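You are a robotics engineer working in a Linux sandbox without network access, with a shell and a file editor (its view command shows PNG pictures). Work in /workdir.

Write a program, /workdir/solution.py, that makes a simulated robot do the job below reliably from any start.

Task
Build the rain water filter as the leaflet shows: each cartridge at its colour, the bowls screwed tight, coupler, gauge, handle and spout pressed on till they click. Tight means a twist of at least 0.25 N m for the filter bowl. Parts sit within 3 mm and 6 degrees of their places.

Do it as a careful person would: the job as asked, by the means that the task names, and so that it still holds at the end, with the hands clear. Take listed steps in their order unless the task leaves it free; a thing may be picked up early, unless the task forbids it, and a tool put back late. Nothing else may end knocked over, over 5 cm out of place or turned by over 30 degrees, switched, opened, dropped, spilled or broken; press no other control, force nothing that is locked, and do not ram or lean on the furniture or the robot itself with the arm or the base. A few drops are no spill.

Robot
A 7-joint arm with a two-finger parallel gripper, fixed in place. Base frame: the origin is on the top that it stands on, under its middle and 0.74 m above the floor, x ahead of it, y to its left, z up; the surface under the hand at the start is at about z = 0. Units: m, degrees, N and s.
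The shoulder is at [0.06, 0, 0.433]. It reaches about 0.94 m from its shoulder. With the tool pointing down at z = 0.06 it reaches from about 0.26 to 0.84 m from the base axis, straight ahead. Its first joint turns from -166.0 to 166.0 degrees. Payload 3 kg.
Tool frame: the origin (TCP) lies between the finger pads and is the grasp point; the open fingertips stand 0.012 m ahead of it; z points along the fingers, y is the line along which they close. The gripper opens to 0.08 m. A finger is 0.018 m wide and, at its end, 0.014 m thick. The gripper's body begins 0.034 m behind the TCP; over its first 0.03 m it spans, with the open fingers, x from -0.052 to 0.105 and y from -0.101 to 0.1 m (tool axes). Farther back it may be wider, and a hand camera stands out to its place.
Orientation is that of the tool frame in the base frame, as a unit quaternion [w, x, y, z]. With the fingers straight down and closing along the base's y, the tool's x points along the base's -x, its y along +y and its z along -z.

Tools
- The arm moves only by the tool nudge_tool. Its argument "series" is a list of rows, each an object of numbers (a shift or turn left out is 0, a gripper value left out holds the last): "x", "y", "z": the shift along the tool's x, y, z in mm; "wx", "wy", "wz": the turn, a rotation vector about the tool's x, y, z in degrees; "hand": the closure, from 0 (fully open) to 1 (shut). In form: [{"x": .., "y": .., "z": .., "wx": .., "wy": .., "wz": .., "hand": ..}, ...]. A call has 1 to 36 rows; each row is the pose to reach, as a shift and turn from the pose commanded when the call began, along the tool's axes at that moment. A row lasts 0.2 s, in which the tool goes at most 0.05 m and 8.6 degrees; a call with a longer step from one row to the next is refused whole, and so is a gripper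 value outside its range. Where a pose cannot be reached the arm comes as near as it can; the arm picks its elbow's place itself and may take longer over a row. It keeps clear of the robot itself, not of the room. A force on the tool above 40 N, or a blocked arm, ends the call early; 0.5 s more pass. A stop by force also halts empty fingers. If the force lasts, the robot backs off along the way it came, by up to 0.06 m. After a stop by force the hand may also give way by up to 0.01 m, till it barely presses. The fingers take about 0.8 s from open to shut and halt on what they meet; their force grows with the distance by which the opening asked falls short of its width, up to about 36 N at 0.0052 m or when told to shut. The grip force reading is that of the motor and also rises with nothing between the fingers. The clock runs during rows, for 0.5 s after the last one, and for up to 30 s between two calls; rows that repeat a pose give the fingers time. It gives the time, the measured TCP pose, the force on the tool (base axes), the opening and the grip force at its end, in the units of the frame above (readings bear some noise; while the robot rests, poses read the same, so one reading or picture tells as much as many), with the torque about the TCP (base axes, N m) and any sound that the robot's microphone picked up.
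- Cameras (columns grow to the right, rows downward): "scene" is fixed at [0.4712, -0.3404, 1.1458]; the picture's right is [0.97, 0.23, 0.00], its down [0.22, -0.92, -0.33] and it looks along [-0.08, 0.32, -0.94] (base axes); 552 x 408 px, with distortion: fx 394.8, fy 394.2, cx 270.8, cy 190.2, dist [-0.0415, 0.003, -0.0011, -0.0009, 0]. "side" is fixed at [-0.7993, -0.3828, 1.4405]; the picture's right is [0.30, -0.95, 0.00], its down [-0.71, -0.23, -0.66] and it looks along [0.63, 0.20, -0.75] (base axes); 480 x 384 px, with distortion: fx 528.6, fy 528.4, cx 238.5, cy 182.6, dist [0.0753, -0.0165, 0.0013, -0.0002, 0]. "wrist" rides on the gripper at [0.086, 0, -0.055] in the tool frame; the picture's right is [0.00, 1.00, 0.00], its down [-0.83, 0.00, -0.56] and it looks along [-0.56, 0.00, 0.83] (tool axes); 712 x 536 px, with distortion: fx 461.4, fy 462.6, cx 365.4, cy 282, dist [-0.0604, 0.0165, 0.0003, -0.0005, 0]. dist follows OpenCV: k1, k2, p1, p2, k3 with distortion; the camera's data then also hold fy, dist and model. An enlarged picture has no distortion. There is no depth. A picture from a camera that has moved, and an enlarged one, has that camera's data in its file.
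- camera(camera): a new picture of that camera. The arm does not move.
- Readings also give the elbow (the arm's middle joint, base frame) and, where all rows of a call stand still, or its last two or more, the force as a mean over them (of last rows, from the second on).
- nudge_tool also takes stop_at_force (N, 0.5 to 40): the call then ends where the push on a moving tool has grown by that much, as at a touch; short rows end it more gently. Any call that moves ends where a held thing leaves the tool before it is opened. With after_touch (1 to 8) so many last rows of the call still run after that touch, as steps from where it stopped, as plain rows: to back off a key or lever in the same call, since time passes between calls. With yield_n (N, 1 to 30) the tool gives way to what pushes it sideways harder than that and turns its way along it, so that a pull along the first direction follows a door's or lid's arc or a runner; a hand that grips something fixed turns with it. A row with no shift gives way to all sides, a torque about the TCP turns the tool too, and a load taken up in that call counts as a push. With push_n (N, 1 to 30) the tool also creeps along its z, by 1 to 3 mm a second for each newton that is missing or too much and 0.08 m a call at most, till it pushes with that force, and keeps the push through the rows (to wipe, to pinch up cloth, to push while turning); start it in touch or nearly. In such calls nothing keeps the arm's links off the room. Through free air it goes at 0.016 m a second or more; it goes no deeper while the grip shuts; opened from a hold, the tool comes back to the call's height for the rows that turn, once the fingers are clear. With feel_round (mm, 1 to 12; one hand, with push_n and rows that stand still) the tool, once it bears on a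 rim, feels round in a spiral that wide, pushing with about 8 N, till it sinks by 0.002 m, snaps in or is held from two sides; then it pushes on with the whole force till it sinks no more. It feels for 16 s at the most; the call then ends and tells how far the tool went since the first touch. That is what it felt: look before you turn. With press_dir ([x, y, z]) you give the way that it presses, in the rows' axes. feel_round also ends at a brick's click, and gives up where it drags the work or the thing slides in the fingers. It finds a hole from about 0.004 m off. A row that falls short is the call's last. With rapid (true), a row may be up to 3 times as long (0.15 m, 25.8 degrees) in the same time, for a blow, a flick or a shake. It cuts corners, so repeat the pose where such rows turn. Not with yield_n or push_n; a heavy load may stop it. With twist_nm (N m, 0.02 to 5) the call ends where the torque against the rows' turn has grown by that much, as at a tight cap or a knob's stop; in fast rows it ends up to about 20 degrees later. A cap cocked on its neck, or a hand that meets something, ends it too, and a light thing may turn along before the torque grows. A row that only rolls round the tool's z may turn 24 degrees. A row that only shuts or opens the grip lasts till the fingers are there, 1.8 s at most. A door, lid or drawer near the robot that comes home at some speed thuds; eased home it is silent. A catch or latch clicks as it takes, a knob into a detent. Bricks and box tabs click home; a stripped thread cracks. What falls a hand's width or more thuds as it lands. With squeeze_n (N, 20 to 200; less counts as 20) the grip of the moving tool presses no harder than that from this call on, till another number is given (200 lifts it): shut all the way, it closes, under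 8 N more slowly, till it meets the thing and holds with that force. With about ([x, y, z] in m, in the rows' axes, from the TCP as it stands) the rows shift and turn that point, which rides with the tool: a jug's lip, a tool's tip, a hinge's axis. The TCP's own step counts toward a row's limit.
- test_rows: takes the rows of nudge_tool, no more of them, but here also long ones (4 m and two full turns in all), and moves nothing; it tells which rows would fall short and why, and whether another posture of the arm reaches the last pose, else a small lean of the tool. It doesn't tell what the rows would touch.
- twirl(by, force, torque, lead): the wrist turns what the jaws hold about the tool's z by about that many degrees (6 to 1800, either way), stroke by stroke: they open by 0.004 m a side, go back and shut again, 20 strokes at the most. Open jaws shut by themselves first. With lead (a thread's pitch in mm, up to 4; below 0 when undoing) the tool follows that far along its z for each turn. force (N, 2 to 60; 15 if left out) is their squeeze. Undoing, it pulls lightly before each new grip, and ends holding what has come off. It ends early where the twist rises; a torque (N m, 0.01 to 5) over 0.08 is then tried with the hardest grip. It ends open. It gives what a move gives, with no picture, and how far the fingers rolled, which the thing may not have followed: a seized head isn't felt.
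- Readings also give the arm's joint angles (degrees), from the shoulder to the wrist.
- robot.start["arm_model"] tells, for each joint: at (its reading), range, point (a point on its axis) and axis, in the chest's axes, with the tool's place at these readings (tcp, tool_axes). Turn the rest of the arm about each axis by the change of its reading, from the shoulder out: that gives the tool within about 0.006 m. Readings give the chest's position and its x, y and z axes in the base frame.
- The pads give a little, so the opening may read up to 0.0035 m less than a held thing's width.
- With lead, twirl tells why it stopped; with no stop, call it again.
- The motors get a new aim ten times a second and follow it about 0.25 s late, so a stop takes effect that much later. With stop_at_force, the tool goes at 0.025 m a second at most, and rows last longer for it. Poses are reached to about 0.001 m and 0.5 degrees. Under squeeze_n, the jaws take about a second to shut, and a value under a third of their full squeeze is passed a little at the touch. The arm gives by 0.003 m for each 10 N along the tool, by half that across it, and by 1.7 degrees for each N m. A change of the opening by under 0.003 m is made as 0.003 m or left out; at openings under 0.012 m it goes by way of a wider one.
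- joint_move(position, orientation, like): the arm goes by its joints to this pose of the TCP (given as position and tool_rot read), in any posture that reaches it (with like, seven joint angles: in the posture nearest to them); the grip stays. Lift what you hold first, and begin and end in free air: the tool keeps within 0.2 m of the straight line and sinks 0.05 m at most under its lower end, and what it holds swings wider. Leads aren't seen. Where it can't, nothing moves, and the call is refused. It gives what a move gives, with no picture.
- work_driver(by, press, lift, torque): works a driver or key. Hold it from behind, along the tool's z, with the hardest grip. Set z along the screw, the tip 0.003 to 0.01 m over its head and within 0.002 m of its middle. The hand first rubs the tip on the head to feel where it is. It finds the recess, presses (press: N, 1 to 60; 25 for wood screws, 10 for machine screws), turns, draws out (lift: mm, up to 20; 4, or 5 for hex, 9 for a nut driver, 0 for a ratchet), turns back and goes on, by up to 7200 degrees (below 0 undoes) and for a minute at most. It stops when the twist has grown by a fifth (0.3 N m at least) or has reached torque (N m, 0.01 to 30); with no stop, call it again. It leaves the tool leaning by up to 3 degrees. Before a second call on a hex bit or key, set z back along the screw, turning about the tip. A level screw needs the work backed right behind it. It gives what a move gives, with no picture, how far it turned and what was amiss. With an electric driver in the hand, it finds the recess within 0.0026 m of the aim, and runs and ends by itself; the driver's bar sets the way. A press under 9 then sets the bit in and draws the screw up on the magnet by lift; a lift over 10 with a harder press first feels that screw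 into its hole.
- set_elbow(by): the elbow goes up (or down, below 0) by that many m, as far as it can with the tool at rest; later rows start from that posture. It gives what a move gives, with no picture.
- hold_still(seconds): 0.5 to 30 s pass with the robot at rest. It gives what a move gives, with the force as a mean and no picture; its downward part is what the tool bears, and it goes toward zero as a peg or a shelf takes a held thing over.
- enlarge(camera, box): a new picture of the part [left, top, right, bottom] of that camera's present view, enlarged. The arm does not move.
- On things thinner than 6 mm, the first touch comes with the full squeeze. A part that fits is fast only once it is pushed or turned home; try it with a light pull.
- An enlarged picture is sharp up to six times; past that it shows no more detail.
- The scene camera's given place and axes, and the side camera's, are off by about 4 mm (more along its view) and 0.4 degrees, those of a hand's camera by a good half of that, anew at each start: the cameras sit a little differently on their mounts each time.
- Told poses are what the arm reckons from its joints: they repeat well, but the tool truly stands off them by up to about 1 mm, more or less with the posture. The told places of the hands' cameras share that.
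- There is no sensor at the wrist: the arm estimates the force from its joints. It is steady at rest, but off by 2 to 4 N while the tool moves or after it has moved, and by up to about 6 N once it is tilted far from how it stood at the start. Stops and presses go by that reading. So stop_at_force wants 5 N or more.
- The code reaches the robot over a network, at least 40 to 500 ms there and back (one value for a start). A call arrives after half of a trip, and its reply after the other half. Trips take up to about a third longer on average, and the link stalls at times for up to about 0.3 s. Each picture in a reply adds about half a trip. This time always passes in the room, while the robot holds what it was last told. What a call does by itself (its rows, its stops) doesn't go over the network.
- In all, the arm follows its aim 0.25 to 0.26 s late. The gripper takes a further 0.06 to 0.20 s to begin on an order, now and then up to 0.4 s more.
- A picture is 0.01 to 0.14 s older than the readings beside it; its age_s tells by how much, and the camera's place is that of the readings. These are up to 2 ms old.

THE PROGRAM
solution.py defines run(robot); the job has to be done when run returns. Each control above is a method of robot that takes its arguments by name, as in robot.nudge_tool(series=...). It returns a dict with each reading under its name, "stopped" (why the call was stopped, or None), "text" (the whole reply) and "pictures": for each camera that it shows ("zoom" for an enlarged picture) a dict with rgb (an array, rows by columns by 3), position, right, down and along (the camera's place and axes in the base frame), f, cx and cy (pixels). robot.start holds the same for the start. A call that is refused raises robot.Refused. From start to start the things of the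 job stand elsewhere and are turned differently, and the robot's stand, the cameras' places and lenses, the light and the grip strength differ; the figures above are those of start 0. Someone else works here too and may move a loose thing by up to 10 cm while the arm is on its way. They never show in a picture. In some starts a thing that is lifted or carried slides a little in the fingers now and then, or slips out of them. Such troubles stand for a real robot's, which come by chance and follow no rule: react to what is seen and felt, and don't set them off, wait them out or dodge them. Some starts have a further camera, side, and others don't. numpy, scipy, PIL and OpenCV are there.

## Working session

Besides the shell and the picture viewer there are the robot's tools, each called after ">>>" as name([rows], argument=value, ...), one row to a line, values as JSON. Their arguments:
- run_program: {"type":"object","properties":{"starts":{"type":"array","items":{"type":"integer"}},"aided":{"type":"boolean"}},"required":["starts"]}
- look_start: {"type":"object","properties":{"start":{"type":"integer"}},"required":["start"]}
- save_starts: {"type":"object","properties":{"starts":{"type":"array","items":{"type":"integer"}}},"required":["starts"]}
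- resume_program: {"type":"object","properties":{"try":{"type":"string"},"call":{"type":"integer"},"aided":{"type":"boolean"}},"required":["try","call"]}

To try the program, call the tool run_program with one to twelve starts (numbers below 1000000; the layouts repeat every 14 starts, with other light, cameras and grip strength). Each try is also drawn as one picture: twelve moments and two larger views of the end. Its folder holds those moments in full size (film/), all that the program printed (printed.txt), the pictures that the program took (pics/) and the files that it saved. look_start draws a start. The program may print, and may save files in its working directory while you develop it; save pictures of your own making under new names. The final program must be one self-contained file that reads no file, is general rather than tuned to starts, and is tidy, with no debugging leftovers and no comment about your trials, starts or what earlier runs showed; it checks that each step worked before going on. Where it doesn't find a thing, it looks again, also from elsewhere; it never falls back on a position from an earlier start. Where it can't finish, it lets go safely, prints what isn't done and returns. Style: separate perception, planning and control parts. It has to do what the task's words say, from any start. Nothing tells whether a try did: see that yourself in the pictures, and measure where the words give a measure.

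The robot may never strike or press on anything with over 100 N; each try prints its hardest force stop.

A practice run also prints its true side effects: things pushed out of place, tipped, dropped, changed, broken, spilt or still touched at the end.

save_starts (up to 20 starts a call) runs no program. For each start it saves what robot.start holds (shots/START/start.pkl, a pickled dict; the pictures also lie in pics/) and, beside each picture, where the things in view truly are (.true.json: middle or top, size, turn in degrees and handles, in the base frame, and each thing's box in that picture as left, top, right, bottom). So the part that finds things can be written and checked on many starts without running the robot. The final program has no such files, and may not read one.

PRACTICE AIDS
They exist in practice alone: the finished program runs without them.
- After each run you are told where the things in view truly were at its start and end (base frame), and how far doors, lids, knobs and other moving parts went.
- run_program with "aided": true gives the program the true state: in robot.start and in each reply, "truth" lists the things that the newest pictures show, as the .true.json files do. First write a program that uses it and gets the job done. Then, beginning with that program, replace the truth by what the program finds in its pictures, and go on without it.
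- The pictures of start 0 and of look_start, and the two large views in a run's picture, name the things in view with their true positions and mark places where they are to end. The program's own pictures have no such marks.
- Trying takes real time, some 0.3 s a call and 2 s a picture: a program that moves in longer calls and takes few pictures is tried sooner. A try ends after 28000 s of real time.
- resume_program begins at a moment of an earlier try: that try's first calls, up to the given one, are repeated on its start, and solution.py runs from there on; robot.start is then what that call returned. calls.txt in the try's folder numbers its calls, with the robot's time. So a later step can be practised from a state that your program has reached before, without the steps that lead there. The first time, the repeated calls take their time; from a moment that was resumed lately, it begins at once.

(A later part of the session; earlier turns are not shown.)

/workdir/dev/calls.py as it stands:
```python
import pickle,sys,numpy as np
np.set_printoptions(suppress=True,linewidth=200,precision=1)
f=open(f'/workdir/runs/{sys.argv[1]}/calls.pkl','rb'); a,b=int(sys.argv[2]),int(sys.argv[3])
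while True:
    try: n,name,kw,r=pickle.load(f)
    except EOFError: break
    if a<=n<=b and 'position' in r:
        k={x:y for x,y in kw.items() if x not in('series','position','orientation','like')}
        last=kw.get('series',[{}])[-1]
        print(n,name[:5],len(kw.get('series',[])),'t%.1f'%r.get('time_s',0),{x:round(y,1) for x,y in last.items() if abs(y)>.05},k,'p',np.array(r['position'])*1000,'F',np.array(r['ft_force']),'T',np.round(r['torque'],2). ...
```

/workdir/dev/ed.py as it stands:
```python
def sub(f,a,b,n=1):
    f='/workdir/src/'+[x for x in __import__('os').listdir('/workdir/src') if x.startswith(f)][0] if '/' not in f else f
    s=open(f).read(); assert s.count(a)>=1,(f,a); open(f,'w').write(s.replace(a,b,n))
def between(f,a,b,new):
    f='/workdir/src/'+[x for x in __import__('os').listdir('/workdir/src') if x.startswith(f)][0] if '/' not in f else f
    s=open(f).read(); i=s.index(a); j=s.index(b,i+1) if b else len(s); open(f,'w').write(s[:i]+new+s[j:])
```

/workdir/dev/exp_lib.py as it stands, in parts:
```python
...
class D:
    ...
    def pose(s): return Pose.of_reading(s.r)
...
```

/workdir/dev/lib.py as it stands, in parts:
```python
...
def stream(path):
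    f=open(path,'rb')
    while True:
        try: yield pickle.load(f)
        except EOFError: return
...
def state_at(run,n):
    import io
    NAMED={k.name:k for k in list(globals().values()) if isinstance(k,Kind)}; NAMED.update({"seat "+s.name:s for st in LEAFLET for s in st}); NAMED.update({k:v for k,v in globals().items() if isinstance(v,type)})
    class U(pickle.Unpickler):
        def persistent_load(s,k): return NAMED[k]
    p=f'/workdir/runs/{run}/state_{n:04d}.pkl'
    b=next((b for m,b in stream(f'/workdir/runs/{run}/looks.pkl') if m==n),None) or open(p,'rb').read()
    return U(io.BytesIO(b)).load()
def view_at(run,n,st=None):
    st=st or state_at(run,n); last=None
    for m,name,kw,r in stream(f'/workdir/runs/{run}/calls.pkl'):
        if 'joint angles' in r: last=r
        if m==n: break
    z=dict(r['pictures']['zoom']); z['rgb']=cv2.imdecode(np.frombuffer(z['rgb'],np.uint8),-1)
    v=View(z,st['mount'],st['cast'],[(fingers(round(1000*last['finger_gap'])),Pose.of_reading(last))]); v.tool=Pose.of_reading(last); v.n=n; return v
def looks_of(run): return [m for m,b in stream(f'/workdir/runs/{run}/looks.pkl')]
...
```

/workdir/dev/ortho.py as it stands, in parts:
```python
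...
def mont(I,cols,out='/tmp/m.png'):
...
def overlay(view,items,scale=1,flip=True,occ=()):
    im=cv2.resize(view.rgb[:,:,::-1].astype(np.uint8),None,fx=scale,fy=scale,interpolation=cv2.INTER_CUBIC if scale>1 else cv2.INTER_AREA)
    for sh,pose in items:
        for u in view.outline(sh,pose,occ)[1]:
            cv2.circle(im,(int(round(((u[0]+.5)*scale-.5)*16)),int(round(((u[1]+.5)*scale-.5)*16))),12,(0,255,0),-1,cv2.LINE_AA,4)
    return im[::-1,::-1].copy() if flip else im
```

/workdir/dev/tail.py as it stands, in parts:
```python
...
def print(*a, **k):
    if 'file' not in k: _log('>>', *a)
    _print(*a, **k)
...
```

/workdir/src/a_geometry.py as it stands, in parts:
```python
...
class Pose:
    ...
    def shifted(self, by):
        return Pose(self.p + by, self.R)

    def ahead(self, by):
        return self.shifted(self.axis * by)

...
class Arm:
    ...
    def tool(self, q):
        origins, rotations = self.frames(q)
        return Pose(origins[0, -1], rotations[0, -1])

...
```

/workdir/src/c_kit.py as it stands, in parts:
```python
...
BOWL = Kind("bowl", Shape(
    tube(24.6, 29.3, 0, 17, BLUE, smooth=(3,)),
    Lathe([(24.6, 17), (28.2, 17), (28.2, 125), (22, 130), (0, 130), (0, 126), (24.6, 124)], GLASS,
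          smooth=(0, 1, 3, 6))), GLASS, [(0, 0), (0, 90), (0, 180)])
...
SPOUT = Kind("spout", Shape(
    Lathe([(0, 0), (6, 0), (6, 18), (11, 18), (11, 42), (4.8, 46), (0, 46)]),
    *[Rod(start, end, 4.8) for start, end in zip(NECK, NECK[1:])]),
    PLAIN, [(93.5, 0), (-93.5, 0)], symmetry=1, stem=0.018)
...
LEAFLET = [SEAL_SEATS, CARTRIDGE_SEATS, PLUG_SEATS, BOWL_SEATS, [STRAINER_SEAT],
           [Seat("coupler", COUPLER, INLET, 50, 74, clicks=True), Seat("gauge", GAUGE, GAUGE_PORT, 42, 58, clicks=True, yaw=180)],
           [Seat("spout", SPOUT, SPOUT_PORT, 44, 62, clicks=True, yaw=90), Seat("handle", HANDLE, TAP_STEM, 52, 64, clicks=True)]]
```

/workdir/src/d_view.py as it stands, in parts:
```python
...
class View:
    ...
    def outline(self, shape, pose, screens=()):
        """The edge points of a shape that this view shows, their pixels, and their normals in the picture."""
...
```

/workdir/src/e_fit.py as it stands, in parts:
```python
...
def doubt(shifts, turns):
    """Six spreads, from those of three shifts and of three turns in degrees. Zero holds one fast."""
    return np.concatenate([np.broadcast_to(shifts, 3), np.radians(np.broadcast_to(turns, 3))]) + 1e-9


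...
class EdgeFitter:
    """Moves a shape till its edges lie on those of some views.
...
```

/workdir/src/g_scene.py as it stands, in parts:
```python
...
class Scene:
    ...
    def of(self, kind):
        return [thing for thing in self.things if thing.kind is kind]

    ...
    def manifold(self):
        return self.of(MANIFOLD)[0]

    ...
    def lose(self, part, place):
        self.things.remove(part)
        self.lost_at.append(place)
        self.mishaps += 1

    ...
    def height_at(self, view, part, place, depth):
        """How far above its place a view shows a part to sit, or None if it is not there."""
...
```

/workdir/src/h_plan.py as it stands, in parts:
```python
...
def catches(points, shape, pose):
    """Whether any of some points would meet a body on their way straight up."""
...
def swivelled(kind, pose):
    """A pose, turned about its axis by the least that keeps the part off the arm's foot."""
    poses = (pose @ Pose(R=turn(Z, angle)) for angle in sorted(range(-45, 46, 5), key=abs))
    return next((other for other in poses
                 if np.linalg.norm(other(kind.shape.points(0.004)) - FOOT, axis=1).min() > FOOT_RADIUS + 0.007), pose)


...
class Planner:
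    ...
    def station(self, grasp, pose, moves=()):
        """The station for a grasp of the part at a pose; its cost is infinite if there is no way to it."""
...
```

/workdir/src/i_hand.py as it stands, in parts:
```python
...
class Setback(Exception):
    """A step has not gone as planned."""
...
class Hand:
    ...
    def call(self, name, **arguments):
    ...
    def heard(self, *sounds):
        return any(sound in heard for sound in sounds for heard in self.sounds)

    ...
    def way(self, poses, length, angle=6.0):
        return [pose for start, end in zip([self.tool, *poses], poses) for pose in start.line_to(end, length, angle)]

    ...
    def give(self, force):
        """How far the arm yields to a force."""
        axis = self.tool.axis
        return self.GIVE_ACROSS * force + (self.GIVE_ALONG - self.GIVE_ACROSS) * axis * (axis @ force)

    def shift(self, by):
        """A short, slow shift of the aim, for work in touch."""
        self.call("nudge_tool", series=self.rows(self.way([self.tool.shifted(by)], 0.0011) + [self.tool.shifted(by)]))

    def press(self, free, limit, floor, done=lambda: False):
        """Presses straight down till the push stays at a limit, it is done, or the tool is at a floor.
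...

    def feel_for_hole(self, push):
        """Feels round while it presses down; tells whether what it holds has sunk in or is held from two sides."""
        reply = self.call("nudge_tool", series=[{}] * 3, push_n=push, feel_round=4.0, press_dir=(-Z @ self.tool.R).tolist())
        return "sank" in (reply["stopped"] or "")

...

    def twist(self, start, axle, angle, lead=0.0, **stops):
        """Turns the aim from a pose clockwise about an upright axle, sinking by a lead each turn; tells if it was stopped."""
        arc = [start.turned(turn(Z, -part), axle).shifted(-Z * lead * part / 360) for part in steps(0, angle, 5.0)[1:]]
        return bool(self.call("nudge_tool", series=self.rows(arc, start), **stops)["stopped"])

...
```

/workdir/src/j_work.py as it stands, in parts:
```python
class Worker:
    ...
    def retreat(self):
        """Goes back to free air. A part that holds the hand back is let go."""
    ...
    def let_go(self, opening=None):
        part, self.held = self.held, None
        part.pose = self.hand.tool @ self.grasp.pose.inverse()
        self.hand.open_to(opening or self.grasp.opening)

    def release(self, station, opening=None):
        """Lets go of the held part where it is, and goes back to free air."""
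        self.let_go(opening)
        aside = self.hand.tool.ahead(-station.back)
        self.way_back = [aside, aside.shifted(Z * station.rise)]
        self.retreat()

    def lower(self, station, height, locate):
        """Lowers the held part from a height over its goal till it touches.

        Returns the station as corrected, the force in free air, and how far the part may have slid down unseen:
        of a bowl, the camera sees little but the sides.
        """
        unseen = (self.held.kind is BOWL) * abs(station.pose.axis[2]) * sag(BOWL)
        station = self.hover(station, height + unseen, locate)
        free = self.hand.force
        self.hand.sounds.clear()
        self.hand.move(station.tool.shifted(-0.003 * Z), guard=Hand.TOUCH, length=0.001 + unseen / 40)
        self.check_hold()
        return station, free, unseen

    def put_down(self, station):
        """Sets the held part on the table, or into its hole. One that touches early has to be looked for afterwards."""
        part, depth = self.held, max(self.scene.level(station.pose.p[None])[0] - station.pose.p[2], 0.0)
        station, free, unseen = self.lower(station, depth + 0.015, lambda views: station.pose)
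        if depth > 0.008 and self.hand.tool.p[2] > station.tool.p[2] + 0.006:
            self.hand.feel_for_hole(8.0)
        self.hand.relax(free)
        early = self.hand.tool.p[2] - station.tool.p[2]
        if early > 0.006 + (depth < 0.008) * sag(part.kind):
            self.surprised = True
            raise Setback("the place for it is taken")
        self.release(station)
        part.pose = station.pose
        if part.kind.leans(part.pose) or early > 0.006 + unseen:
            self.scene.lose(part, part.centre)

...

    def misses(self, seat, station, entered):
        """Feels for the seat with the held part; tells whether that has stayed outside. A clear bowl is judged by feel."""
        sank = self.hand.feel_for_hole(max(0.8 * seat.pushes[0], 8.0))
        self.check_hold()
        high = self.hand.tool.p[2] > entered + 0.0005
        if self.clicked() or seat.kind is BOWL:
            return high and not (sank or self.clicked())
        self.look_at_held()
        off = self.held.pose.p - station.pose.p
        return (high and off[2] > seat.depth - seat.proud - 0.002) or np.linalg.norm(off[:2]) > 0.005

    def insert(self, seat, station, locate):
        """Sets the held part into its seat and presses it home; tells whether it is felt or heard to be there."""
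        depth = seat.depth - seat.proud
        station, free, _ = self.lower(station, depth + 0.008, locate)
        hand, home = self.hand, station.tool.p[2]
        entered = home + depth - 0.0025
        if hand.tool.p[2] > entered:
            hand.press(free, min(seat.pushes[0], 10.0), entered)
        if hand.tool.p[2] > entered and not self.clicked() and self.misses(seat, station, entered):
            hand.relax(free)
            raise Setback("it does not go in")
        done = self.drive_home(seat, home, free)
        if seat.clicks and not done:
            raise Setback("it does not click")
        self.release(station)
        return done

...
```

```bash
cd /workdir && python dev/calls.py 041_start97 918 940 60 | cut -c1-220; cat > /tmp/v.py <<'E'
exec(open('/workdir/dev/lib.py').read())
run='041_start97'; L=[n for n in looks_of(run) if 900<n<960]; print(L)
E
python /tmp/v.py; cat src/e_fit.py
```

```text
918 nudge 30 t1846.5 {'x': -20.3, 'y': -0.7, 'z': 20.2, 'wx': 0.2, 'wy': -0.2} {'stop_at_force': 6.0} p [190.  -64.8 122.2] F [ 2.2 -1.3  1.2] T [0.19, 0.05, 0.05] gap 8.7 stopped in row 22: the force on the tool changed
919 nudge 3 t1847.7 {'x': -1.4, 'z': 1.4} {} p [190.1 -65.  122. ] F [ 1.3 -1.   9.2] T [0.25, 0.05, -0.04] gap 8.7  
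920 nudge 4 t1849.1 {'x': -1.1, 'z': 2.1} {} p [189.6 -64.1 120.9] F [ 0.6  1.7 15.5] T [0.07, -0.15, -0.05] gap 8.7  snap
921 nudge 4 t1850.5 {'x': -0.9, 'z': 2.5} {} p [189.5 -64.1 120.9] F [ 1.8  0.9 24.5] T [0.02, -0.13, 0.0] gap 8.7  
922 nudge 3 t1851.7 {'x': -0.6, 'y': 0.1, 'z': 1.7} {} p [189.7 -64.2 120.3] F [ 0.3 -0.7 30.4] T [0.16, -0.06, 0.05] gap 8.7  
923 nudge 2 t1852.7 {'z': 0.3} {} p [189.6 -64.2 120. ] F [ 2.3 -2.5 30.2] T [0.18, -0.04, 0.05] gap 8.7  
924 nudge 2 t1853.6 {'x': -0.1, 'z': 0.2} {} p [189.6 -64.2 120. ] F [ 2.3 -2.5 30.5] T [0.16, -0.04, 0.05] gap 8.7  
925 nudge 7 t1855.6 {'x': 2.9, 'y': 0.1, 'z': -5.1} {} p [189.7 -64.2 120. ] F [ 0.7 -0.4  4.9] T [0.23, -0.04, 0.04] gap 8.7  
926 nudge 2 t1856.6 {'x': 0.8, 'z': -0.1} {} p [189.6 -64.2 120. ] F [ 2.9 -2.8 -0.3] T [0.28, -0.02, 0.02] gap 8.7  
927 nudge 1 t1857.6 {'hand': 0.8} {} p [188.7 -63.5 119.9] F [ 0.4 -0.9  0.3] T [0.2, 0.01, -0.1] gap 18.8  
928 nudge 13 t1863.6 {'x': 89.3, 'y': 0.9, 'z': -88.2} {'stop_at_force': 25.0} p [189.  -62.8 244.9] F [ 2.1 -2.6 -0.4] T [0.34, -0.01, -0.05] gap 18.8  pop
930 nudge 1 t1868.2 {'hand': 0.3} {} p [189.  -62.8 244.7] F [ 2.1 -2.5 -0.5] T [0.33, -0.02, -0.05] gap 58.9  
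931 joint 0 t1870.2 {} {} p [ 226.9 -158.6  267. ] F [ 1.9 -2.  -3. ] T [0.55, 0.18, -0.21] gap 58.9  
932 joint 0 t1872.2 {} {} p [ 216.7 -303.   176.4] F [ 2.  -1.7  0.3] T [0.47, 0.11, -0.07] gap 58.9 the force on the tool passed its limit at 45 N (the readings 
933 nudge 6 t1875.0 {'x': 34.6, 'y': -1.2, 'z': -36.1} {'stop_at_force': 25.0} p [ 217.1 -303.   227.7] F [ 2.7 -1.3 -3.9] T [0.29, 0.44, -0.31] gap 58.9  
934 joint 0 t1877.9 {} {} p [ 127.9 -449.5  418.3] F [ 0.9 -0.7 -1.1] T [0.34, 0.03, -0.17] gap 58.9  
935 joint 0 t1880.5 {} {} p [ -58.7 -442.9  687.8] F [ 2.5 -2.4 -1.7] T [0.4, 0.07, -0.39] gap 58.9  
937 joint 0 t1882.5 {} {} p [ 217.6 -430.7  687.7] F [ 1.1  0.6 -3. ] T [-0.09, 0.02, 0.02] gap 58.9  
939 joint 0 t1885.0 {} {} p [ 437.1 -263.4  687.7] F [ 4.2 -0.5  0.2] T [0.23, 0.25, -0.2] gap 58.9  
[914, 916, 929, 936, 938, 940, 942, 944, 946, 949, 954, 956, 958]
class Fit:
    """A fitted pose and the share of its edges that the pictures bear out."""

    def __init__(self, pose, support):
        self.pose, self.support = pose, support


class Sighting:
    """How far the edges in a view lie from those of a shape at some pose (metres, at the shape)."""

    FAINT = 0.02  # edge strength that counts half

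    def __init__(self, view, shape, pose, screens, window):
        self.points, pixels, normals = view.outline(shape, pose, screens)
        scale = view.pixel_size(pose(shape.centre))
        sigma = max(window / scale, 0.8)
        reach = int(2.5 * sigma) + 2
        profile = view.edge_profiles(pixels, normals, reach)
        middle = profile[:, 1:-1]
        peak = (middle >= profile[:, :-2]) & (middle > profile[:, 2:])
        merit = peak * middle / (middle + 3 * self.FAINT) * np.exp(-0.5 * (np.arange(1 - reach, reach) / sigma) ** 2)
        rows, pick = np.arange(len(pixels)), merit.argmax(1) + 1
        before, top, after = (profile[rows, pick + k] for k in (-1, 0, 1))
        fraction = np.clip(0.5 * (after - before) / np.maximum(2 * top - before - after, 1e-6), -0.5, 0.5)
        self.miss, self.sigma = (pick - reach + fraction) * scale, sigma * scale
        self.strength = (merit.max(1) > 0) * top ** 2 / (top ** 2 + self.FAINT ** 2)
        self.slope = np.column_stack([((view.project(self.points + 1e-4 * way) - pixels) * normals).sum(1)
                                      for way in np.eye(3)]) * scale / 1e-4

    def jacobian(self, frame):
        """How the edges move for shifts along, and turns about, the axes of a frame."""
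        return np.hstack([self.slope @ frame.R, np.cross(self.points - frame.p, self.slope) @ frame.R])

    def trust(self, moved):
        return self.strength * np.exp(-0.5 * ((self.miss - moved) / self.sigma) ** 2)


def doubt(shifts, turns):
    """Six spreads, from those of three shifts and of three turns in degrees. Zero holds one fast."""
    return np.concatenate([np.broadcast_to(shifts, 3), np.radians(np.broadcast_to(turns, 3))]) + 1e-9


def best_step(sightings, jacobians, offset, spread):
    """The robust least-squares step that meets the edges, for an offset that has a known spread."""
    step = np.zeros(len(offset))
    for _ in range(4):
        information, pull = np.eye(len(offset)), -offset / spread
        for sighting, jacobian in zip(sightings, jacobians):
            weight = sighting.trust(jacobian @ step) * min(1.0, 60 / max(len(jacobian), 1)) / (0.6 * sighting.sigma) ** 2
            scaled = jacobian * spread
            information += scaled.T @ (scaled * weight[:, None])
            pull += scaled.T @ (sighting.miss * weight)
        step = np.linalg.solve(information, pull) * spread
    return step


def moved(pose, frame, offset):
    """A pose after three shifts along, and three turns (radians) about, the axes of a frame."""
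    return pose.turned(Rotation.from_rotvec(frame.R @ offset[3:]).as_matrix(), frame.p).shifted(frame.R @ offset[:3])


class EdgeFitter:
    """Moves a shape till its edges lie on those of some views.

    The spread is the doubt of the first guess, in a frame: by default the base's axes at the shape's middle.
    The screens are (shape, pose) pairs that may hide it; with less than a share of it seen, its support drops.
    """

    def __init__(self, views, shape, guess, spread, frame=None, screens=(), least_seen=0.6):
        self.shape, self.guess, self.spread, self.screens, self.least_seen = shape, guess, spread, screens, least_seen
        self.frame = frame or Pose(guess(shape.centre))
        self.views = [view for view in views if view.contains(view.project(guess(shape.corners))).any()
                      or view.contains(view.project(guess(shape.centre)))]

    def search(self, tries):
        """The offset, within the spread, at which the most edges are met: a shrinking random search."""
        random = np.random.default_rng(0)
        best, width = np.zeros(6), 1.6 * self.spread
        for blur in (0.0012, 0.0008, 0.0005):
            pose = moved(self.guess, self.frame, best)
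            offsets = np.vstack([np.zeros(6), random.uniform(-1.3, 1.3, (tries, 6)) * width])
            turns = Rotation.from_rotvec(offsets[:, 3:] @ self.frame.R.T).as_matrix()
            pivot = self.frame(best[:3])
            score = -0.006 * (((best + offsets) / self.spread) ** 2)[:, self.spread > 1e-8].sum(1)
            for view in self.views:
                points, _, normals = view.outline(self.shape, pose, self.screens)
                if len(points) < 8:
                    continue
                some = random.permutation(len(points))[:250]
                shifted = (points[some] - pivot) @ turns.transpose(0, 2, 1) + self.frame(best[:3] + offsets[:, None, :3])
                strength = view.edge_strength(view.project(shifted), normals[some], blur / view.pixel_size(pose.p))
                score += (strength / (strength + Sighting.FAINT)).mean(1) / len(self.views)
            best, width = best + offsets[score.argmax()], width * 0.33
        return best

    def refine(self, offset, windows=(0.0008, 0.0005, 0.0003, 0.0002)):
        for window in windows:
            pose = moved(self.guess, self.frame, offset)
            sightings = [Sighting(view, self.shape, pose, self.screens, window) for view in self.views]
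            count = sum(len(sighting.miss) for sighting in sightings)
            if count < 12:
                return Fit(pose, 0.0)
            jacobians = [sighting.jacobian(Pose(self.frame(offset[:3]), self.frame.R)) for sighting in sightings]
            step = best_step(sightings, jacobians, offset, self.spread)
            offset = offset + step
        met = sum(sighting.trust(jacobian @ step).sum() for sighting, jacobian in zip(sightings, jacobians))
        unscreened = sum(len(view.outline(self.shape, pose)[0]) for view in self.views) if self.screens else 0
        return Fit(moved(self.guess, self.frame, offset), met / (max(count, self.least_seen * unscreened) + 6))

    def run(self, tries=1500):
        """The better of a fit from the guess and one from a search about it."""
        fits = [self.refine(np.zeros(6))] + ([self.refine(self.search(tries))] if tries else [])
        return max(fits, key=lambda fit: fit.support)


def fit_mount(views, things, spread):
    """Corrects the views' cameras alike, together with some things that stand level; returns the correction."""
    spread = np.concatenate([spread] + [doubt((0.005, 0.005, 0), (0, 0, 2))] * len(things))
    offset, cameras, guesses = np.zeros(len(spread)), [view.pose for view in views], [thing.pose for thing in things]
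    for window in (0.004, 0.003, 0.002, 0.0015, 0.001, 0.0007, 0.0005, 0.0003, 0.0002):
        sightings, jacobians = [], []
        for view, (index, thing) in itertools.product(views, enumerate(things, 1)):
            screens = [other.body for other in things if other is not thing]
            sightings.append(Sighting(view, *thing.body, screens, window))
            jacobians.append(np.zeros((len(sightings[-1].miss), len(spread))))
            jacobians[-1][:, :6] = -sightings[-1].jacobian(view.pose)
            jacobians[-1][:, 6 * index:6 * index + 6] = sightings[-1].jacobian(Pose(thing.pose.p))
        offset += best_step(sightings, jacobians, offset, spread)
        correction = moved(Pose(), Pose(), offset[:6])
        for view, camera in zip(views, cameras):
            view.pose = camera @ correction
        for thing, guess, own in zip(things, guesses, offset[6:].reshape(-1, 6)):
            thing.pose = moved(guess, Pose(guess.p), own)
    return correction
```

```bash
cd /workdir && cat > /tmp/v.py <<'E'
exec(open('/workdir/dev/lib.py').read())
run='041_start97'; ims=[]
for n in (914,916,929):
    st=state_at(run,n); v=view_at(run,n,st); S=st['scene']; sp=S.of(SPOUT)[0]
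    seat=LEAFLET[-1][0]; place=swivelled(SPOUT,S.manifold.pose@seat.pose)
    im=overlay(v,[(SPOUT.shape,place if n==929 else sp.pose)],1,False)[::-1,::-1].copy(); ims.append(cv2.resize(im,(600,452)))
    if n==929:
        print(S.height_at(v,sp,place,seat.depth))
        screens=[(shape,pose.shifted(-0.0015*Z)) for shape,pose in S.screens(place.p,[sp])]
        for h in (0,.006,.012,.018):
            f=EdgeFitter([v],SPOUT.shape,place.shifted(Z*h),doubt((.0005,.0005,.002),(1,1,3)),screens=screens,least_seen=.25).run(300); print(h,f.support,(f.pose.p-place.p)*1000,len(v.outline(SPOUT.shape,f.pose,screens)[0]),len(v.outline(SPOUT.shape,f.pose)[0]))
mont(ims,3)
E
python /tmp/v.py
```

```text
-0.0027752002590276936
0 0.4164739702637609 [ 0.4498 -0.7243 -1.7017] 56 59
0.006 0.4179701104091715 [0.1099 0.2942 1.8741] 69 69
0.012 0.39043972357247847 [0.0923 0.1793 6.7395] 70 70
0.018 0.31646715481021054 [ 0.2251  0.3014 16.114 ] 75 75
```

View /tmp/m.png

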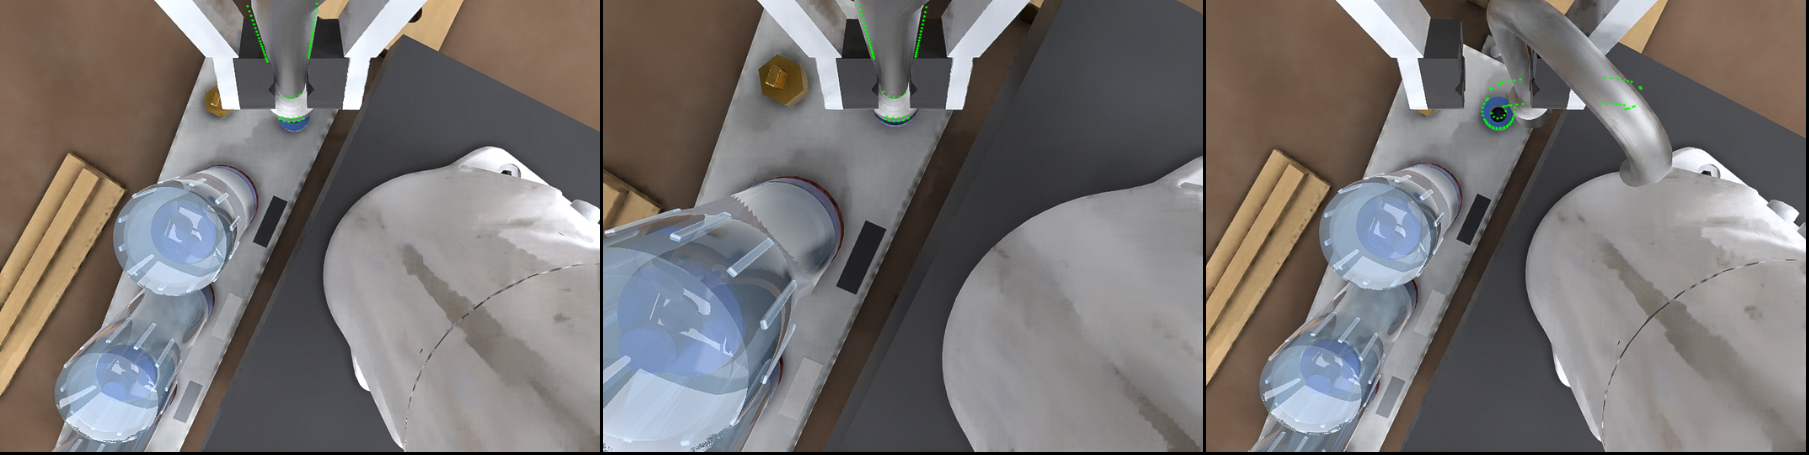

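```bash
cd /workdir && grep -n -i "plug" runs/041_start82/log.txt | cut -c1-160 | head -40; ls runs/041_start82 | head -30
```

```text
10:  41  148 study plug [263.  97.  14.] doubt False shade 0.00
11:  41  148 study plug [ 297. -154.   14.] doubt False shade 0.00
12:  41  148 study plug [169. -72.  14.] doubt False shade 0.00
62: 141  443 find_again plug [170.8 -72.5   0.2] d [ 0.3 -0.4  0.9] tilt 0
63: 141  443 study plug [171. -73.  14.] doubt False shade 0.00
76: 191  577 find_again plug [ 262.6 -167.2    0.2] d [1.  0.6 0.6] tilt 0
77: 191  577 study plug [ 263. -167.   14.] doubt False shade 0.00
181: 415  962 ===== plug 3 [756 MB]
183: 422  969 find_again plug [262.3  96.9   0. ] d [-0.6 -0.1  0.5] tilt 0
184: 424  973 find_again plug [262.   96.6  -0.4] d [-0.3 -0.3 -0.4] tilt 0
187: 434  996 fit_held plug 0.82 d [-0.  -1.2 -0.3] [ 0.1  0.  -0. ]
189: 436 1002 fit_held plug 0.82 d [ 0.2 -0.1 -0.2] [-0.  0.  0.]
194: 447 1032 height_at plug 2.3
195: 447 1032 ===== plug 2 [756 MB]
197: 453 1040 find_again plug [ 297.  -154.4    0.3] d [ 0.2 -0.1  0. ] tilt 0
198: 455 1044 find_again plug [ 296.7 -154.7   -0.1] d [-0.3 -0.3 -0.4] tilt 0
201: 463 1062 fit_held plug 0.75 d [-0.2 -0.8  0.6] [-0.5  0.5 -0.5]
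203: 465 1069 fit_held plug 0.75 d [ 0.2  0.1 -0. ] [ 0.  -0.1  0. ]
205: 467 1073 fit_held plug 0.78 d [-0.3  0.1  0.2] [-0.1  0.1 -0. ]
210: 482 1110 height_at plug -0.5
211: 482 1110 ===== plug 1 [756 MB]
213: 488 1118 find_again plug [ 262.2 -167.4    0.1] d [-0.4 -0.1 -0.1] tilt 0
214: 490 1123 find_again plug [ 262.  -167.1    0.3] d [-0.2  0.2  0.2] tilt 0
218: 503 1151 fit_held plug 0.73 d [-0.3 -0.4  0.5] [-0.1 -0.2  0. ]
220: 505 1157 fit_held plug 0.73 d [-0.   0.1  0.1] [-0.   0.1 -0. ]
225: 520 1189 height_at plug -0.3
calls.pkl
calls.txt
film
film.png
log.txt
looks.pkl
pics
printed.txt
solution.py
state_0000.pkl
state_0095.pkl
state_0191.pkl
state_0244.pkl
state_0291.pkl
state_0337.pkl
state_0363.pkl
state_0388.pkl
state_0415.pkl
state_0447.pkl
state_0482.pkl
state_0520.pkl
state_0620.pkl
state_0687.pkl
state_0763.pkl
state_0794.pkl
state_0824.pkl
state_0860.pkl
state_0888.pkl
state_0916.pkl
```

```bash
cd /workdir && python dev/calls.py 041_start82 424 447 30 | cut -c1-200; sed -n 181,196p runs/041_start82/log.txt | cut -c1-200; grep -h "height_at plug" runs/04*/log.txt runs/039*/log.txt | awk '{printf "%s ",$5}'
```

```text
425 nudge 7 t1034.1 {'x': 0.6, 'y': -0.8, 'z': 30.5, 'wz': -0.3} {'stop_at_force': 11.0} p [262.   96.3  27. ] F [-0.1 -0.8  2.3] T [0.08, 0.08, -0.01] gap 22.7  
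426 nudge 3 t1035.9 {'hand': 1.0} {'squeeze_n': 200.0} p [262.   96.3  27.1] F [-0.1 -0.9  2.6] T [0.09, 0.08, -0.02] gap 13.1  
427 nudge 4 t1037.9 {'x': 0.2, 'y': 0.2, 'z': -22.0, 'wz': 0.2} {'stop_at_force': 32.0} p [262.1  96.5  49. ] F [ 0.6  0.3 -1.8] T [-0.01, 0.29, 0.04] gap 13.1  
428 nudge 12 t1043.8 {'x': -0.1, 'y': 0.1, 'z': -113.1, 'wy': 0.1, 'wz': -0.3} {'stop_at_force': 25.0} p [262.4  97.8 162.6] F [-1.7  0.3 -2.5] T [0.06, -0.15, 0.05] gap 13.1  
429 joint 0 t1045.7 {} {} p [390.2 222.7 243.1] F [ 0.4 -0.6 -1.2] T [0.09, 0.01, 0.08] gap 13.1  
430 joint 0 t1047.9 {} {} p [395.8  97.5 226.2] F [ 0.8  0.8 -1.5] T [-0.04, 0.08, 0.09] gap 13.1  
431 joint 0 t1050.0 {} {} p [361.7   3.1 224.5] F [ 1.1  0.8 -0.6] T [0.0, 0.0, 0.0] gap 13.1  
432 joint 0 t1051.3 {} {} p [311.1   6.7 215.3] F [-0.3  0.2 -0.9] T [0.02, -0.01, 0.07] gap 13.1  
435 nudge 7 t1055.8 {'x': -0.1, 'y': 0.6, 'z': 33.2, 'wx': -0.1, 'wy': -0.5, 'wz': 0.2} {'stop_at_force': 11.0} p [311.8   7.3 182.4] F [ 0.4 -0.1  0.9] T [0.0, -0.03, -0.08] gap 13.1  
437 nudge 2 t1058.6 {'x': -0.1, 'y': -0.2, 'z': 0.7, 'wx': -0.4, 'wy': -0.2, 'wz': 0.1} {'stop_at_force': 11.0} p [311.8   7.1 181.4] F [-0.3  1.1  0.3] T [-0.11, -0.15, -0.08] gap 13.1  
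438 nudge 22 t1062.8 {'x': 0.2, 'z': 20.7, 'wx': -0.1, 'wy': 0.1, 'wz': -0.4} {'stop_at_force': 6.0} p [311.8   7.  169.1] F [0.7 1.1 0.7] T [0.01, -0.02, 0.01] gap 13.1 stopped in row 17: the force o
439 nudge 3 t1064.4 {'z': 2.0} {} p [311.8   6.9 168.6] F [0.2 1.2 6.7] T [0.0, -0.01, 0.01] gap 13.1  
440 nudge 4 t1066.1 {'z': 3.0} {} p [312.    6.8 166.6] F [ 0.1  1.7 10.3] T [-0.08, 0.0, 0.04] gap 13.1  
441 nudge 4 t1067.9 {'z': 3.0} {} p [312.3   6.9 164.9] F [ 2.7 -0.8 17.9] T [-0.01, 0.1, 0.03] gap 13.1  
442 nudge 4 t1069.6 {'z': 3.0} {} p [312.3   6.8 164.3] F [ 2.7 -1.3 31.1] T [0.02, 0.09, 0.01] gap 13.1  
443 nudge 2 t1071.0 {'x': -0.1, 'z': 0.1} {} p [312.3   6.8 164.2] F [ 1.8 -0.1 35.1] T [-0.15, 0.01, 0.17] gap 13.1  
444 nudge 10 t1073.9 {'x': -0.4, 'z': -8.9} {} p [311.8   6.4 166.4] F [ 0.6  2.3 -2.5] T [-0.14, -0.02, 0.06] gap 13.1  
445 nudge 1 t1075.7 {'hand': 0.7} {} p [311.9   6.6 166.3] F [ 0.6  2.2 -2. ] T [-0.14, -0.02, 0.07] gap 23.2  
446 nudge 7 t1079.1 {'x': -0.7, 'y': 0.3, 'z': -50.0} {'stop_at_force': 25.0} p [311.7   6.6 216. ] F [ 0.8  1.1 -0.2] T [0.03, -0.02, -0.04] gap 23.2  
 415  962 ===== plug 3 [756 MB]
 421  968 enter cost 1.8 tilt 0 w 14 pitch 0 p [263.  97.  27.] q [  7.  12.  27. 157. 155. -13. -73.]
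 422  969 find_again plug [262.3  96.9   0. ] d [-0.6 -0.1  0.5] tilt 0
 424  973 find_again plug [262.   96.6  -0.4] d [-0.3 -0.3 -0.4] tilt 0
 426  976 shut gap 13.1 force 29.0
 433  994 enter cost 2.2 tilt 0 w 14 pitch 0 p [311.   7. 165.] q [ -62.   11.   71.  153.  154.  -25. -117.]
 434  996 fit_held plug 0.82 d [-0.  -1.2 -0.3] [ 0.1  0.  -0. ]
 434  996 correction cartridge [ 0.13 -0.36 -1.12] [-0.02 -0.49  0.  ]
 436 1002 fit_held plug 0.82 d [ 0.2 -0.1 -0.2] [-0.  0.  0.]
 436 1002 correction cartridge [ 0.16 -0.53 -1.32] [-0.04 -0.51  0.  ]
 438 1009 nudge_tool STOP stopped in row 17: the force on the tool changed by as much as was ask None F [0.7, 1.1, 0.7] p [0.3118, 0.007, 0.1691]
 443 1022 press limit 30.0 load [ 2.1 -1.2 34.8] over floor 6.5
 447 1031 correction manifold [-0.48 -0.02 -0.16] [ 0.1  -0.08  0.1 ]
 447 1032 height_at plug 2.3
 447 1032 ===== plug 2 [756 MB]
 452 1038 enter cost 1.0 tilt 30 w 14 pitch 30 p [ 301. -156.   30.] q [-18.   9. -12. 155.  -2.  46.  -5.]
5.1 -0.0 0.2 -0.4 1.4 -0.1 -0.0 0.8 -0.9 -0.4 -0.2 8.7 0.2 -1.1 0.0 4.6 -0.2 0.2 0.0 0.2 -0.5 -0.7 2.3 -0.5 -0.3 4.1 -0.3 -1.6 -0.3 1.3 -1.8 0.2 -0.8 0.7 -1.5 -0.2 0.5 -0.5 0.4 3.7 0.2 -0.1 1.3 -0.9 0.1 1.1 -1.4 -0.1 9.4 0.0 0.5 -0.0 1.1 -0.5 -0.7 1.2 -0.1 -0.6 1.0 -0.1 -0.3 
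```

```bash
cd /workdir && cat > /tmp/h.py <<'E'
import glob,collections,re
D=collections.defaultdict(list)
for f in sorted(glob.glob('/workdir/runs/04*/log.txt')+glob.glob('/workdir/runs/039*/log.txt')):
    cur=[]
    for l in open(f):
        w=l.split()
        if len(w)>3 and w[2]=='=====':
            if cur: D[cur[0][0]].append('/'.join(c[1] for c in cur))
            cur=[]
        if len(w)>4 and w[2]=='height_at': cur.append((w[3],w[4]))
        elif cur and len(w)>2 and w[2] in('shut','press'): cur.append((cur[0][0],'P')) if cur[-1][1]!='P' else None
    if cur: D[cur[0][0]].append('/'.join(c[1] for c in cur))
for k,v in D.items(): print(k,' '.join(v),'\n')
E
python /tmp/h.py
```

```text
seal 13.1/P/-0.2 13.1/P/-0.3 12.9/P/-0.3 13.2/P/-1.5 12.0/P/-1.1 13.3/P/-1.1 12.6/P/-0.5 13.7/P/-0.5 13.0/P/-0.5 12.9/P/-0.8 12.7/P/-0.6 12.6/P/-0.8 13.1/P/-0.8 12.8/P/-0.4 None/8.0/P/None/4.7/0.4 12.8/P/-1.0 13.2/P/-0.3 13.1/P/-0.9 13.8/P/-0.2 13.4/P/-0.6 13.3/P/-0.3 13.2/P/-0.2 13.5/P/-0.1 14.2/P/-0.2 12.5/P/-1.2 12.7/P/-1.2 12.3/P/-0.4 13.2/P/-0.3 13.1/P/-0.2 12.9/P/-0.3 13.3/P/-0.2 13.0/P/-0.3 13.4/P/-0.4 13.4/P/-0.2 13.1/P/-0.3 14.0/P/-0.2 13.2/P/-0.7 13.8/P/-0.5 12.4/P/-0.2 15.0/P/-0.2 13.0/P/-0.9 13.7/P/-0.4 12.5/P/-1.0 13.4/P/-1.3 13.7/P/-1.2 12.4/P/-1.3 12.5/P/-0.6 12.5/P/-1.3 13.5/P/-0.7 13.1/P/-0.9 13.6/P/-0.1 15.0/P/-0.2 13.1/P/-0.4 13.3/P/-0.6 

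cartridge -0.9 -0.3 -3.0 -1.7 -2.3 -3.6 -0.9 -0.1 0.5 -1.5 -1.6 -3.6 -0.8 0.3 -2.8 -2.1 -2.3 -3.5 -0.2 -0.2 0.1 -0.6 -1.8 -3.0 -1.7 -1.5 -2.9 -0.5 0.8 0.5 -1.7 -0.7 -1.9 -2.0 -0.5 -3.8 -1.6 -2.6 -3.0 -0.0 1.1 0.6 -1.6 -1.5 -3.0 -1.8 -2.2 -2.7 -2.6 -1.9 -2.8 -1.4 0.8 0.5 

plug 1.3 -0.9 0.1 1.1 -1.4 -0.1 9.4/0.0 0.5 -0.0 1.1 -0.5 -0.7 1.2 -0.1 -0.6 1.0 -0.1 -0.3 5.1/-0.0 0.2 -0.4 1.4 -0.1 -0.0 0.8 -0.9 -0.4/P/-0.2 8.7/0.2 -1.1 0.0 4.6/-0.2 0.2 0.0 0.2 -0.5 -0.7 2.3 -0.5 -0.3 4.1/-0.3 -1.6 -0.3 1.3 -1.8 0.2/P/-0.8 0.7 -1.5 -0.2 0.5 -0.5 0.4 3.7 0.2 -0.1 

bowl 2.6/P/1.2 None/3.7/P/-0.9 4.2/P/-0.6 6.7/P/-0.3 None/7.0/P/-1.0 None/6.8/P/0.3 None/9.4/P/0.2 None/9.2/P/0.7 None/9.7/P/-2.2 4.5/P/0.3 4.1/P/-1.7 None/7.1/P/-1.4 None/0.6/P/0.8 None/7.6/P/1.1 None/11.0/P/2.4 2.4/P/-1.1 None/3.1/P/-0.7 None/7.0/P/-0.9 0.5/P/-1.0 4.2/P/0.5 None/8.7/P/1.7 0.1/P/-0.5 3.0/P/1.1 3.4/P/-1.0 None/6.9/P/-0.8 None/8.0/P/-1.6 2.8/P/-0.7 None/6.8/P/-1.1 3.9/P/0.5 None/8.7/P/-0.8 2.6/P/-0.7 None/8.4/P/0.2 None/8.6/P/-1.2 None/9.5/P/-2.1 1.8/P/-0.7 None/7.4/P/-0.7 None/7.2/P/-0.9 None/8.1/P/0.7 4.4/P/-1.0 None/6.7/P/-1.1 None/8.2/P/0.4 None/0.3/P/-1.4 5.8/P/-0.2 2.9/P/0.7 None/8.0/P/-0.8 None/6.9/P/-0.7 5.2/P/0.3 None/7.0/P/-0.5 5.9/P/0.2 4.7/P/-0.7 None/6.8/P/0.5 0.9/P/-0.9 None/8.0/P/0.2 None/8.6/P/-1.0 0.1/P/-0.4 

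strainer -0.2 0.1 -0.5 0.1 -0.4 0.2 -0.4 0.0 -0.2 -0.2 -0.1 0.3 0.3 0.4 -1.0 0.1 -0.0 0.0 

coupler 0.6 -0.3 -0.2 -0.0 0.8 0.3 0.6 0.8 0.1 0.4 -0.2 0.9 0.8 -0.1 0.6 0.1 0.8 0.1 

gauge 1.0 0.2 0.9 -0.2 0.7 0.8 0.3 1.0 0.9 0.5 -0.0 0.1 -0.0 0.5 1.1 1.0 0.4 0.7 

spout -0.5 0.2 2.3 -0.4 1.4 0.6 3.4 0.8 -0.8 2.0 3.9 0.8 0.8 3.9 -0.1 -2.1 0.6 -2.8 

handle -1.1 -4.3 -3.6 -4.1 -3.2 -1.7 -2.9 -1.3 -1.5 -1.1 -2.6 -0.7 -1.8 -1.2 -4.3 -2.6 -2.2 
```

```bash
cd /workdir && cat > /tmp/st.py <<'E'
exec(open('/workdir/dev/lib.py').read())
import os,re
for d in sorted(glob.glob('/workdir/runs/03[7-9]_*')+glob.glob('/workdir/runs/04*')):
    if not os.path.exists(d+'/calls.pkl'): continue
    try:
        last=None
        for m,name,kw,r in stream(d+'/calls.pkl'):
            if 'feel_round' in kw and kw['push_n']>8:
                print(os.path.basename(d),m,kw['push_n'],'gap%.0f'%(r['finger_gap']*1000),'dz%.1f'%(1000*(r['position'][2]-last['position'][2])),r.get('heard') or '',(r['stopped'] or '')[:110])
            if 'position' in r: last=r
    except Exception as e: print('ERR',e)
E
python /tmp/st.py | cut -c1-170
```

```text
037_start45 366 24.0 gap34 dz0.1  
037_start45 379 24.0 gap34 dz0.0  
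037_start45 392 24.0 gap34 dz0.2  
037_start45 436 24.0 gap34 dz0.2  
037_start45 454 24.0 gap34 dz0.0  
037_start45 467 24.0 gap34 dz0.2  
037_start45 573 24.0 gap34 dz0.1  
037_start48 539 24.0 gap13 dz-5.5  
038_start60 302 9.600000000000001 gap37 dz-17.7  stopped in row 3: it sank and bears again, or is held from two sides; the commanded pose is now the measured o
```

```bash
cd /workdir && python - <<'E'
exec(open('dev/ed.py').read())
sub('i','''self.way([self.tool.shifted(by)], 0.0011) + [self.tool.shifted(by)]))''','''self.way([self.tool.shifted(by)], 0.0005) + [self.tool.shifted(by)]))''')
between('i','    def feel_for_hole','    def twist','''    def feel_for_hole(self):
        """Feels round while it presses down lightly; tells whether what it holds has sunk in or is held from two sides."""
        reply = self.call("nudge_tool", series=[{}] * 3, push_n=8.0, feel_round=4.0, press_dir=(-Z @ self.tool.R).tolist())
        return "sank" in (reply["stopped"] or "")

    def relax(self, free):
        """Takes the load off the tool, by halves so that it does not come to pull."""
        for _ in range(5):
            if np.linalg.norm(self.force - free) > 4.0:
                self.shift(self.give(0.55 * (self.force - free)))

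''')
sub('j','self.hand.feel_for_hole(8.0)','self.hand.feel_for_hole()')
sub('j','''    def misses(self, seat, station, entered):''','''    def misses(self, seat, station, free, entered):''')
sub('j','''        sank = self.hand.feel_for_hole(max(0.8 * seat.pushes[0], 8.0))
''','''        sank = self.hand.feel_for_hole()
        if seat.kind is not BOWL:
            self.hand.press(free, 0.8 * seat.pushes[0], entered, self.clicked)
''')
sub('j','self.misses(seat, station, entered)','self.misses(seat, station, free, entered)')
between('j','    def release(self','    def lower(','''    def release(self, station, opening=None):
        """Lets go of the held part where it is, and goes back to free air without catching it."""
        part = self.held
        self.let_go(opening)
        caught = catches(self.hand.tool(open_hand(self.hand.gap)), *part.body)
        aside = self.hand.tool.ahead(-max(station.back, BACK_OFF * caught))
        self.way_back = [aside, aside.shifted(Z * station.rise)]
        self.hand.forget("pop")
        self.retreat()
        if self.hand.heard("pop"):
            self.scene.lose(part, part.centre * (1, 1, 0))
            raise Setback("it has been pulled out again")

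''')
E
grep -n "sounds" src/*.py; grep -n "0\.04)" src/h_plan.py
```

```text
src/i_hand.py:18:    """The robot's calls, with its last readings and the sounds that it has heard."""
src/i_hand.py:24:        self.robot, self.reading, self.sounds = robot, robot.start, []
src/i_hand.py:34:            self.sounds.append(str(reply["heard"]))
src/i_hand.py:53:    def heard(self, *sounds):
src/i_hand.py:54:        return any(sound in heard for sound in sounds for heard in self.sounds)
src/j_work.py:214:        self.hand.sounds.clear()
src/j_work.py:338:        self.hand.sounds.clear()
289:        for points, lift, above, least, weight in ((HAND.points(0.04), 0.0, 0.7, 0.004, 0.0),
317:        room = self.arm_room(np.array(traced)[:, some].reshape(-1, 7), np.concatenate([HAND.points(0.04), carried]))
327:        for back in (0.0, 0.04) if len(self.arm.postures(tool, 4.0)) else ():
```

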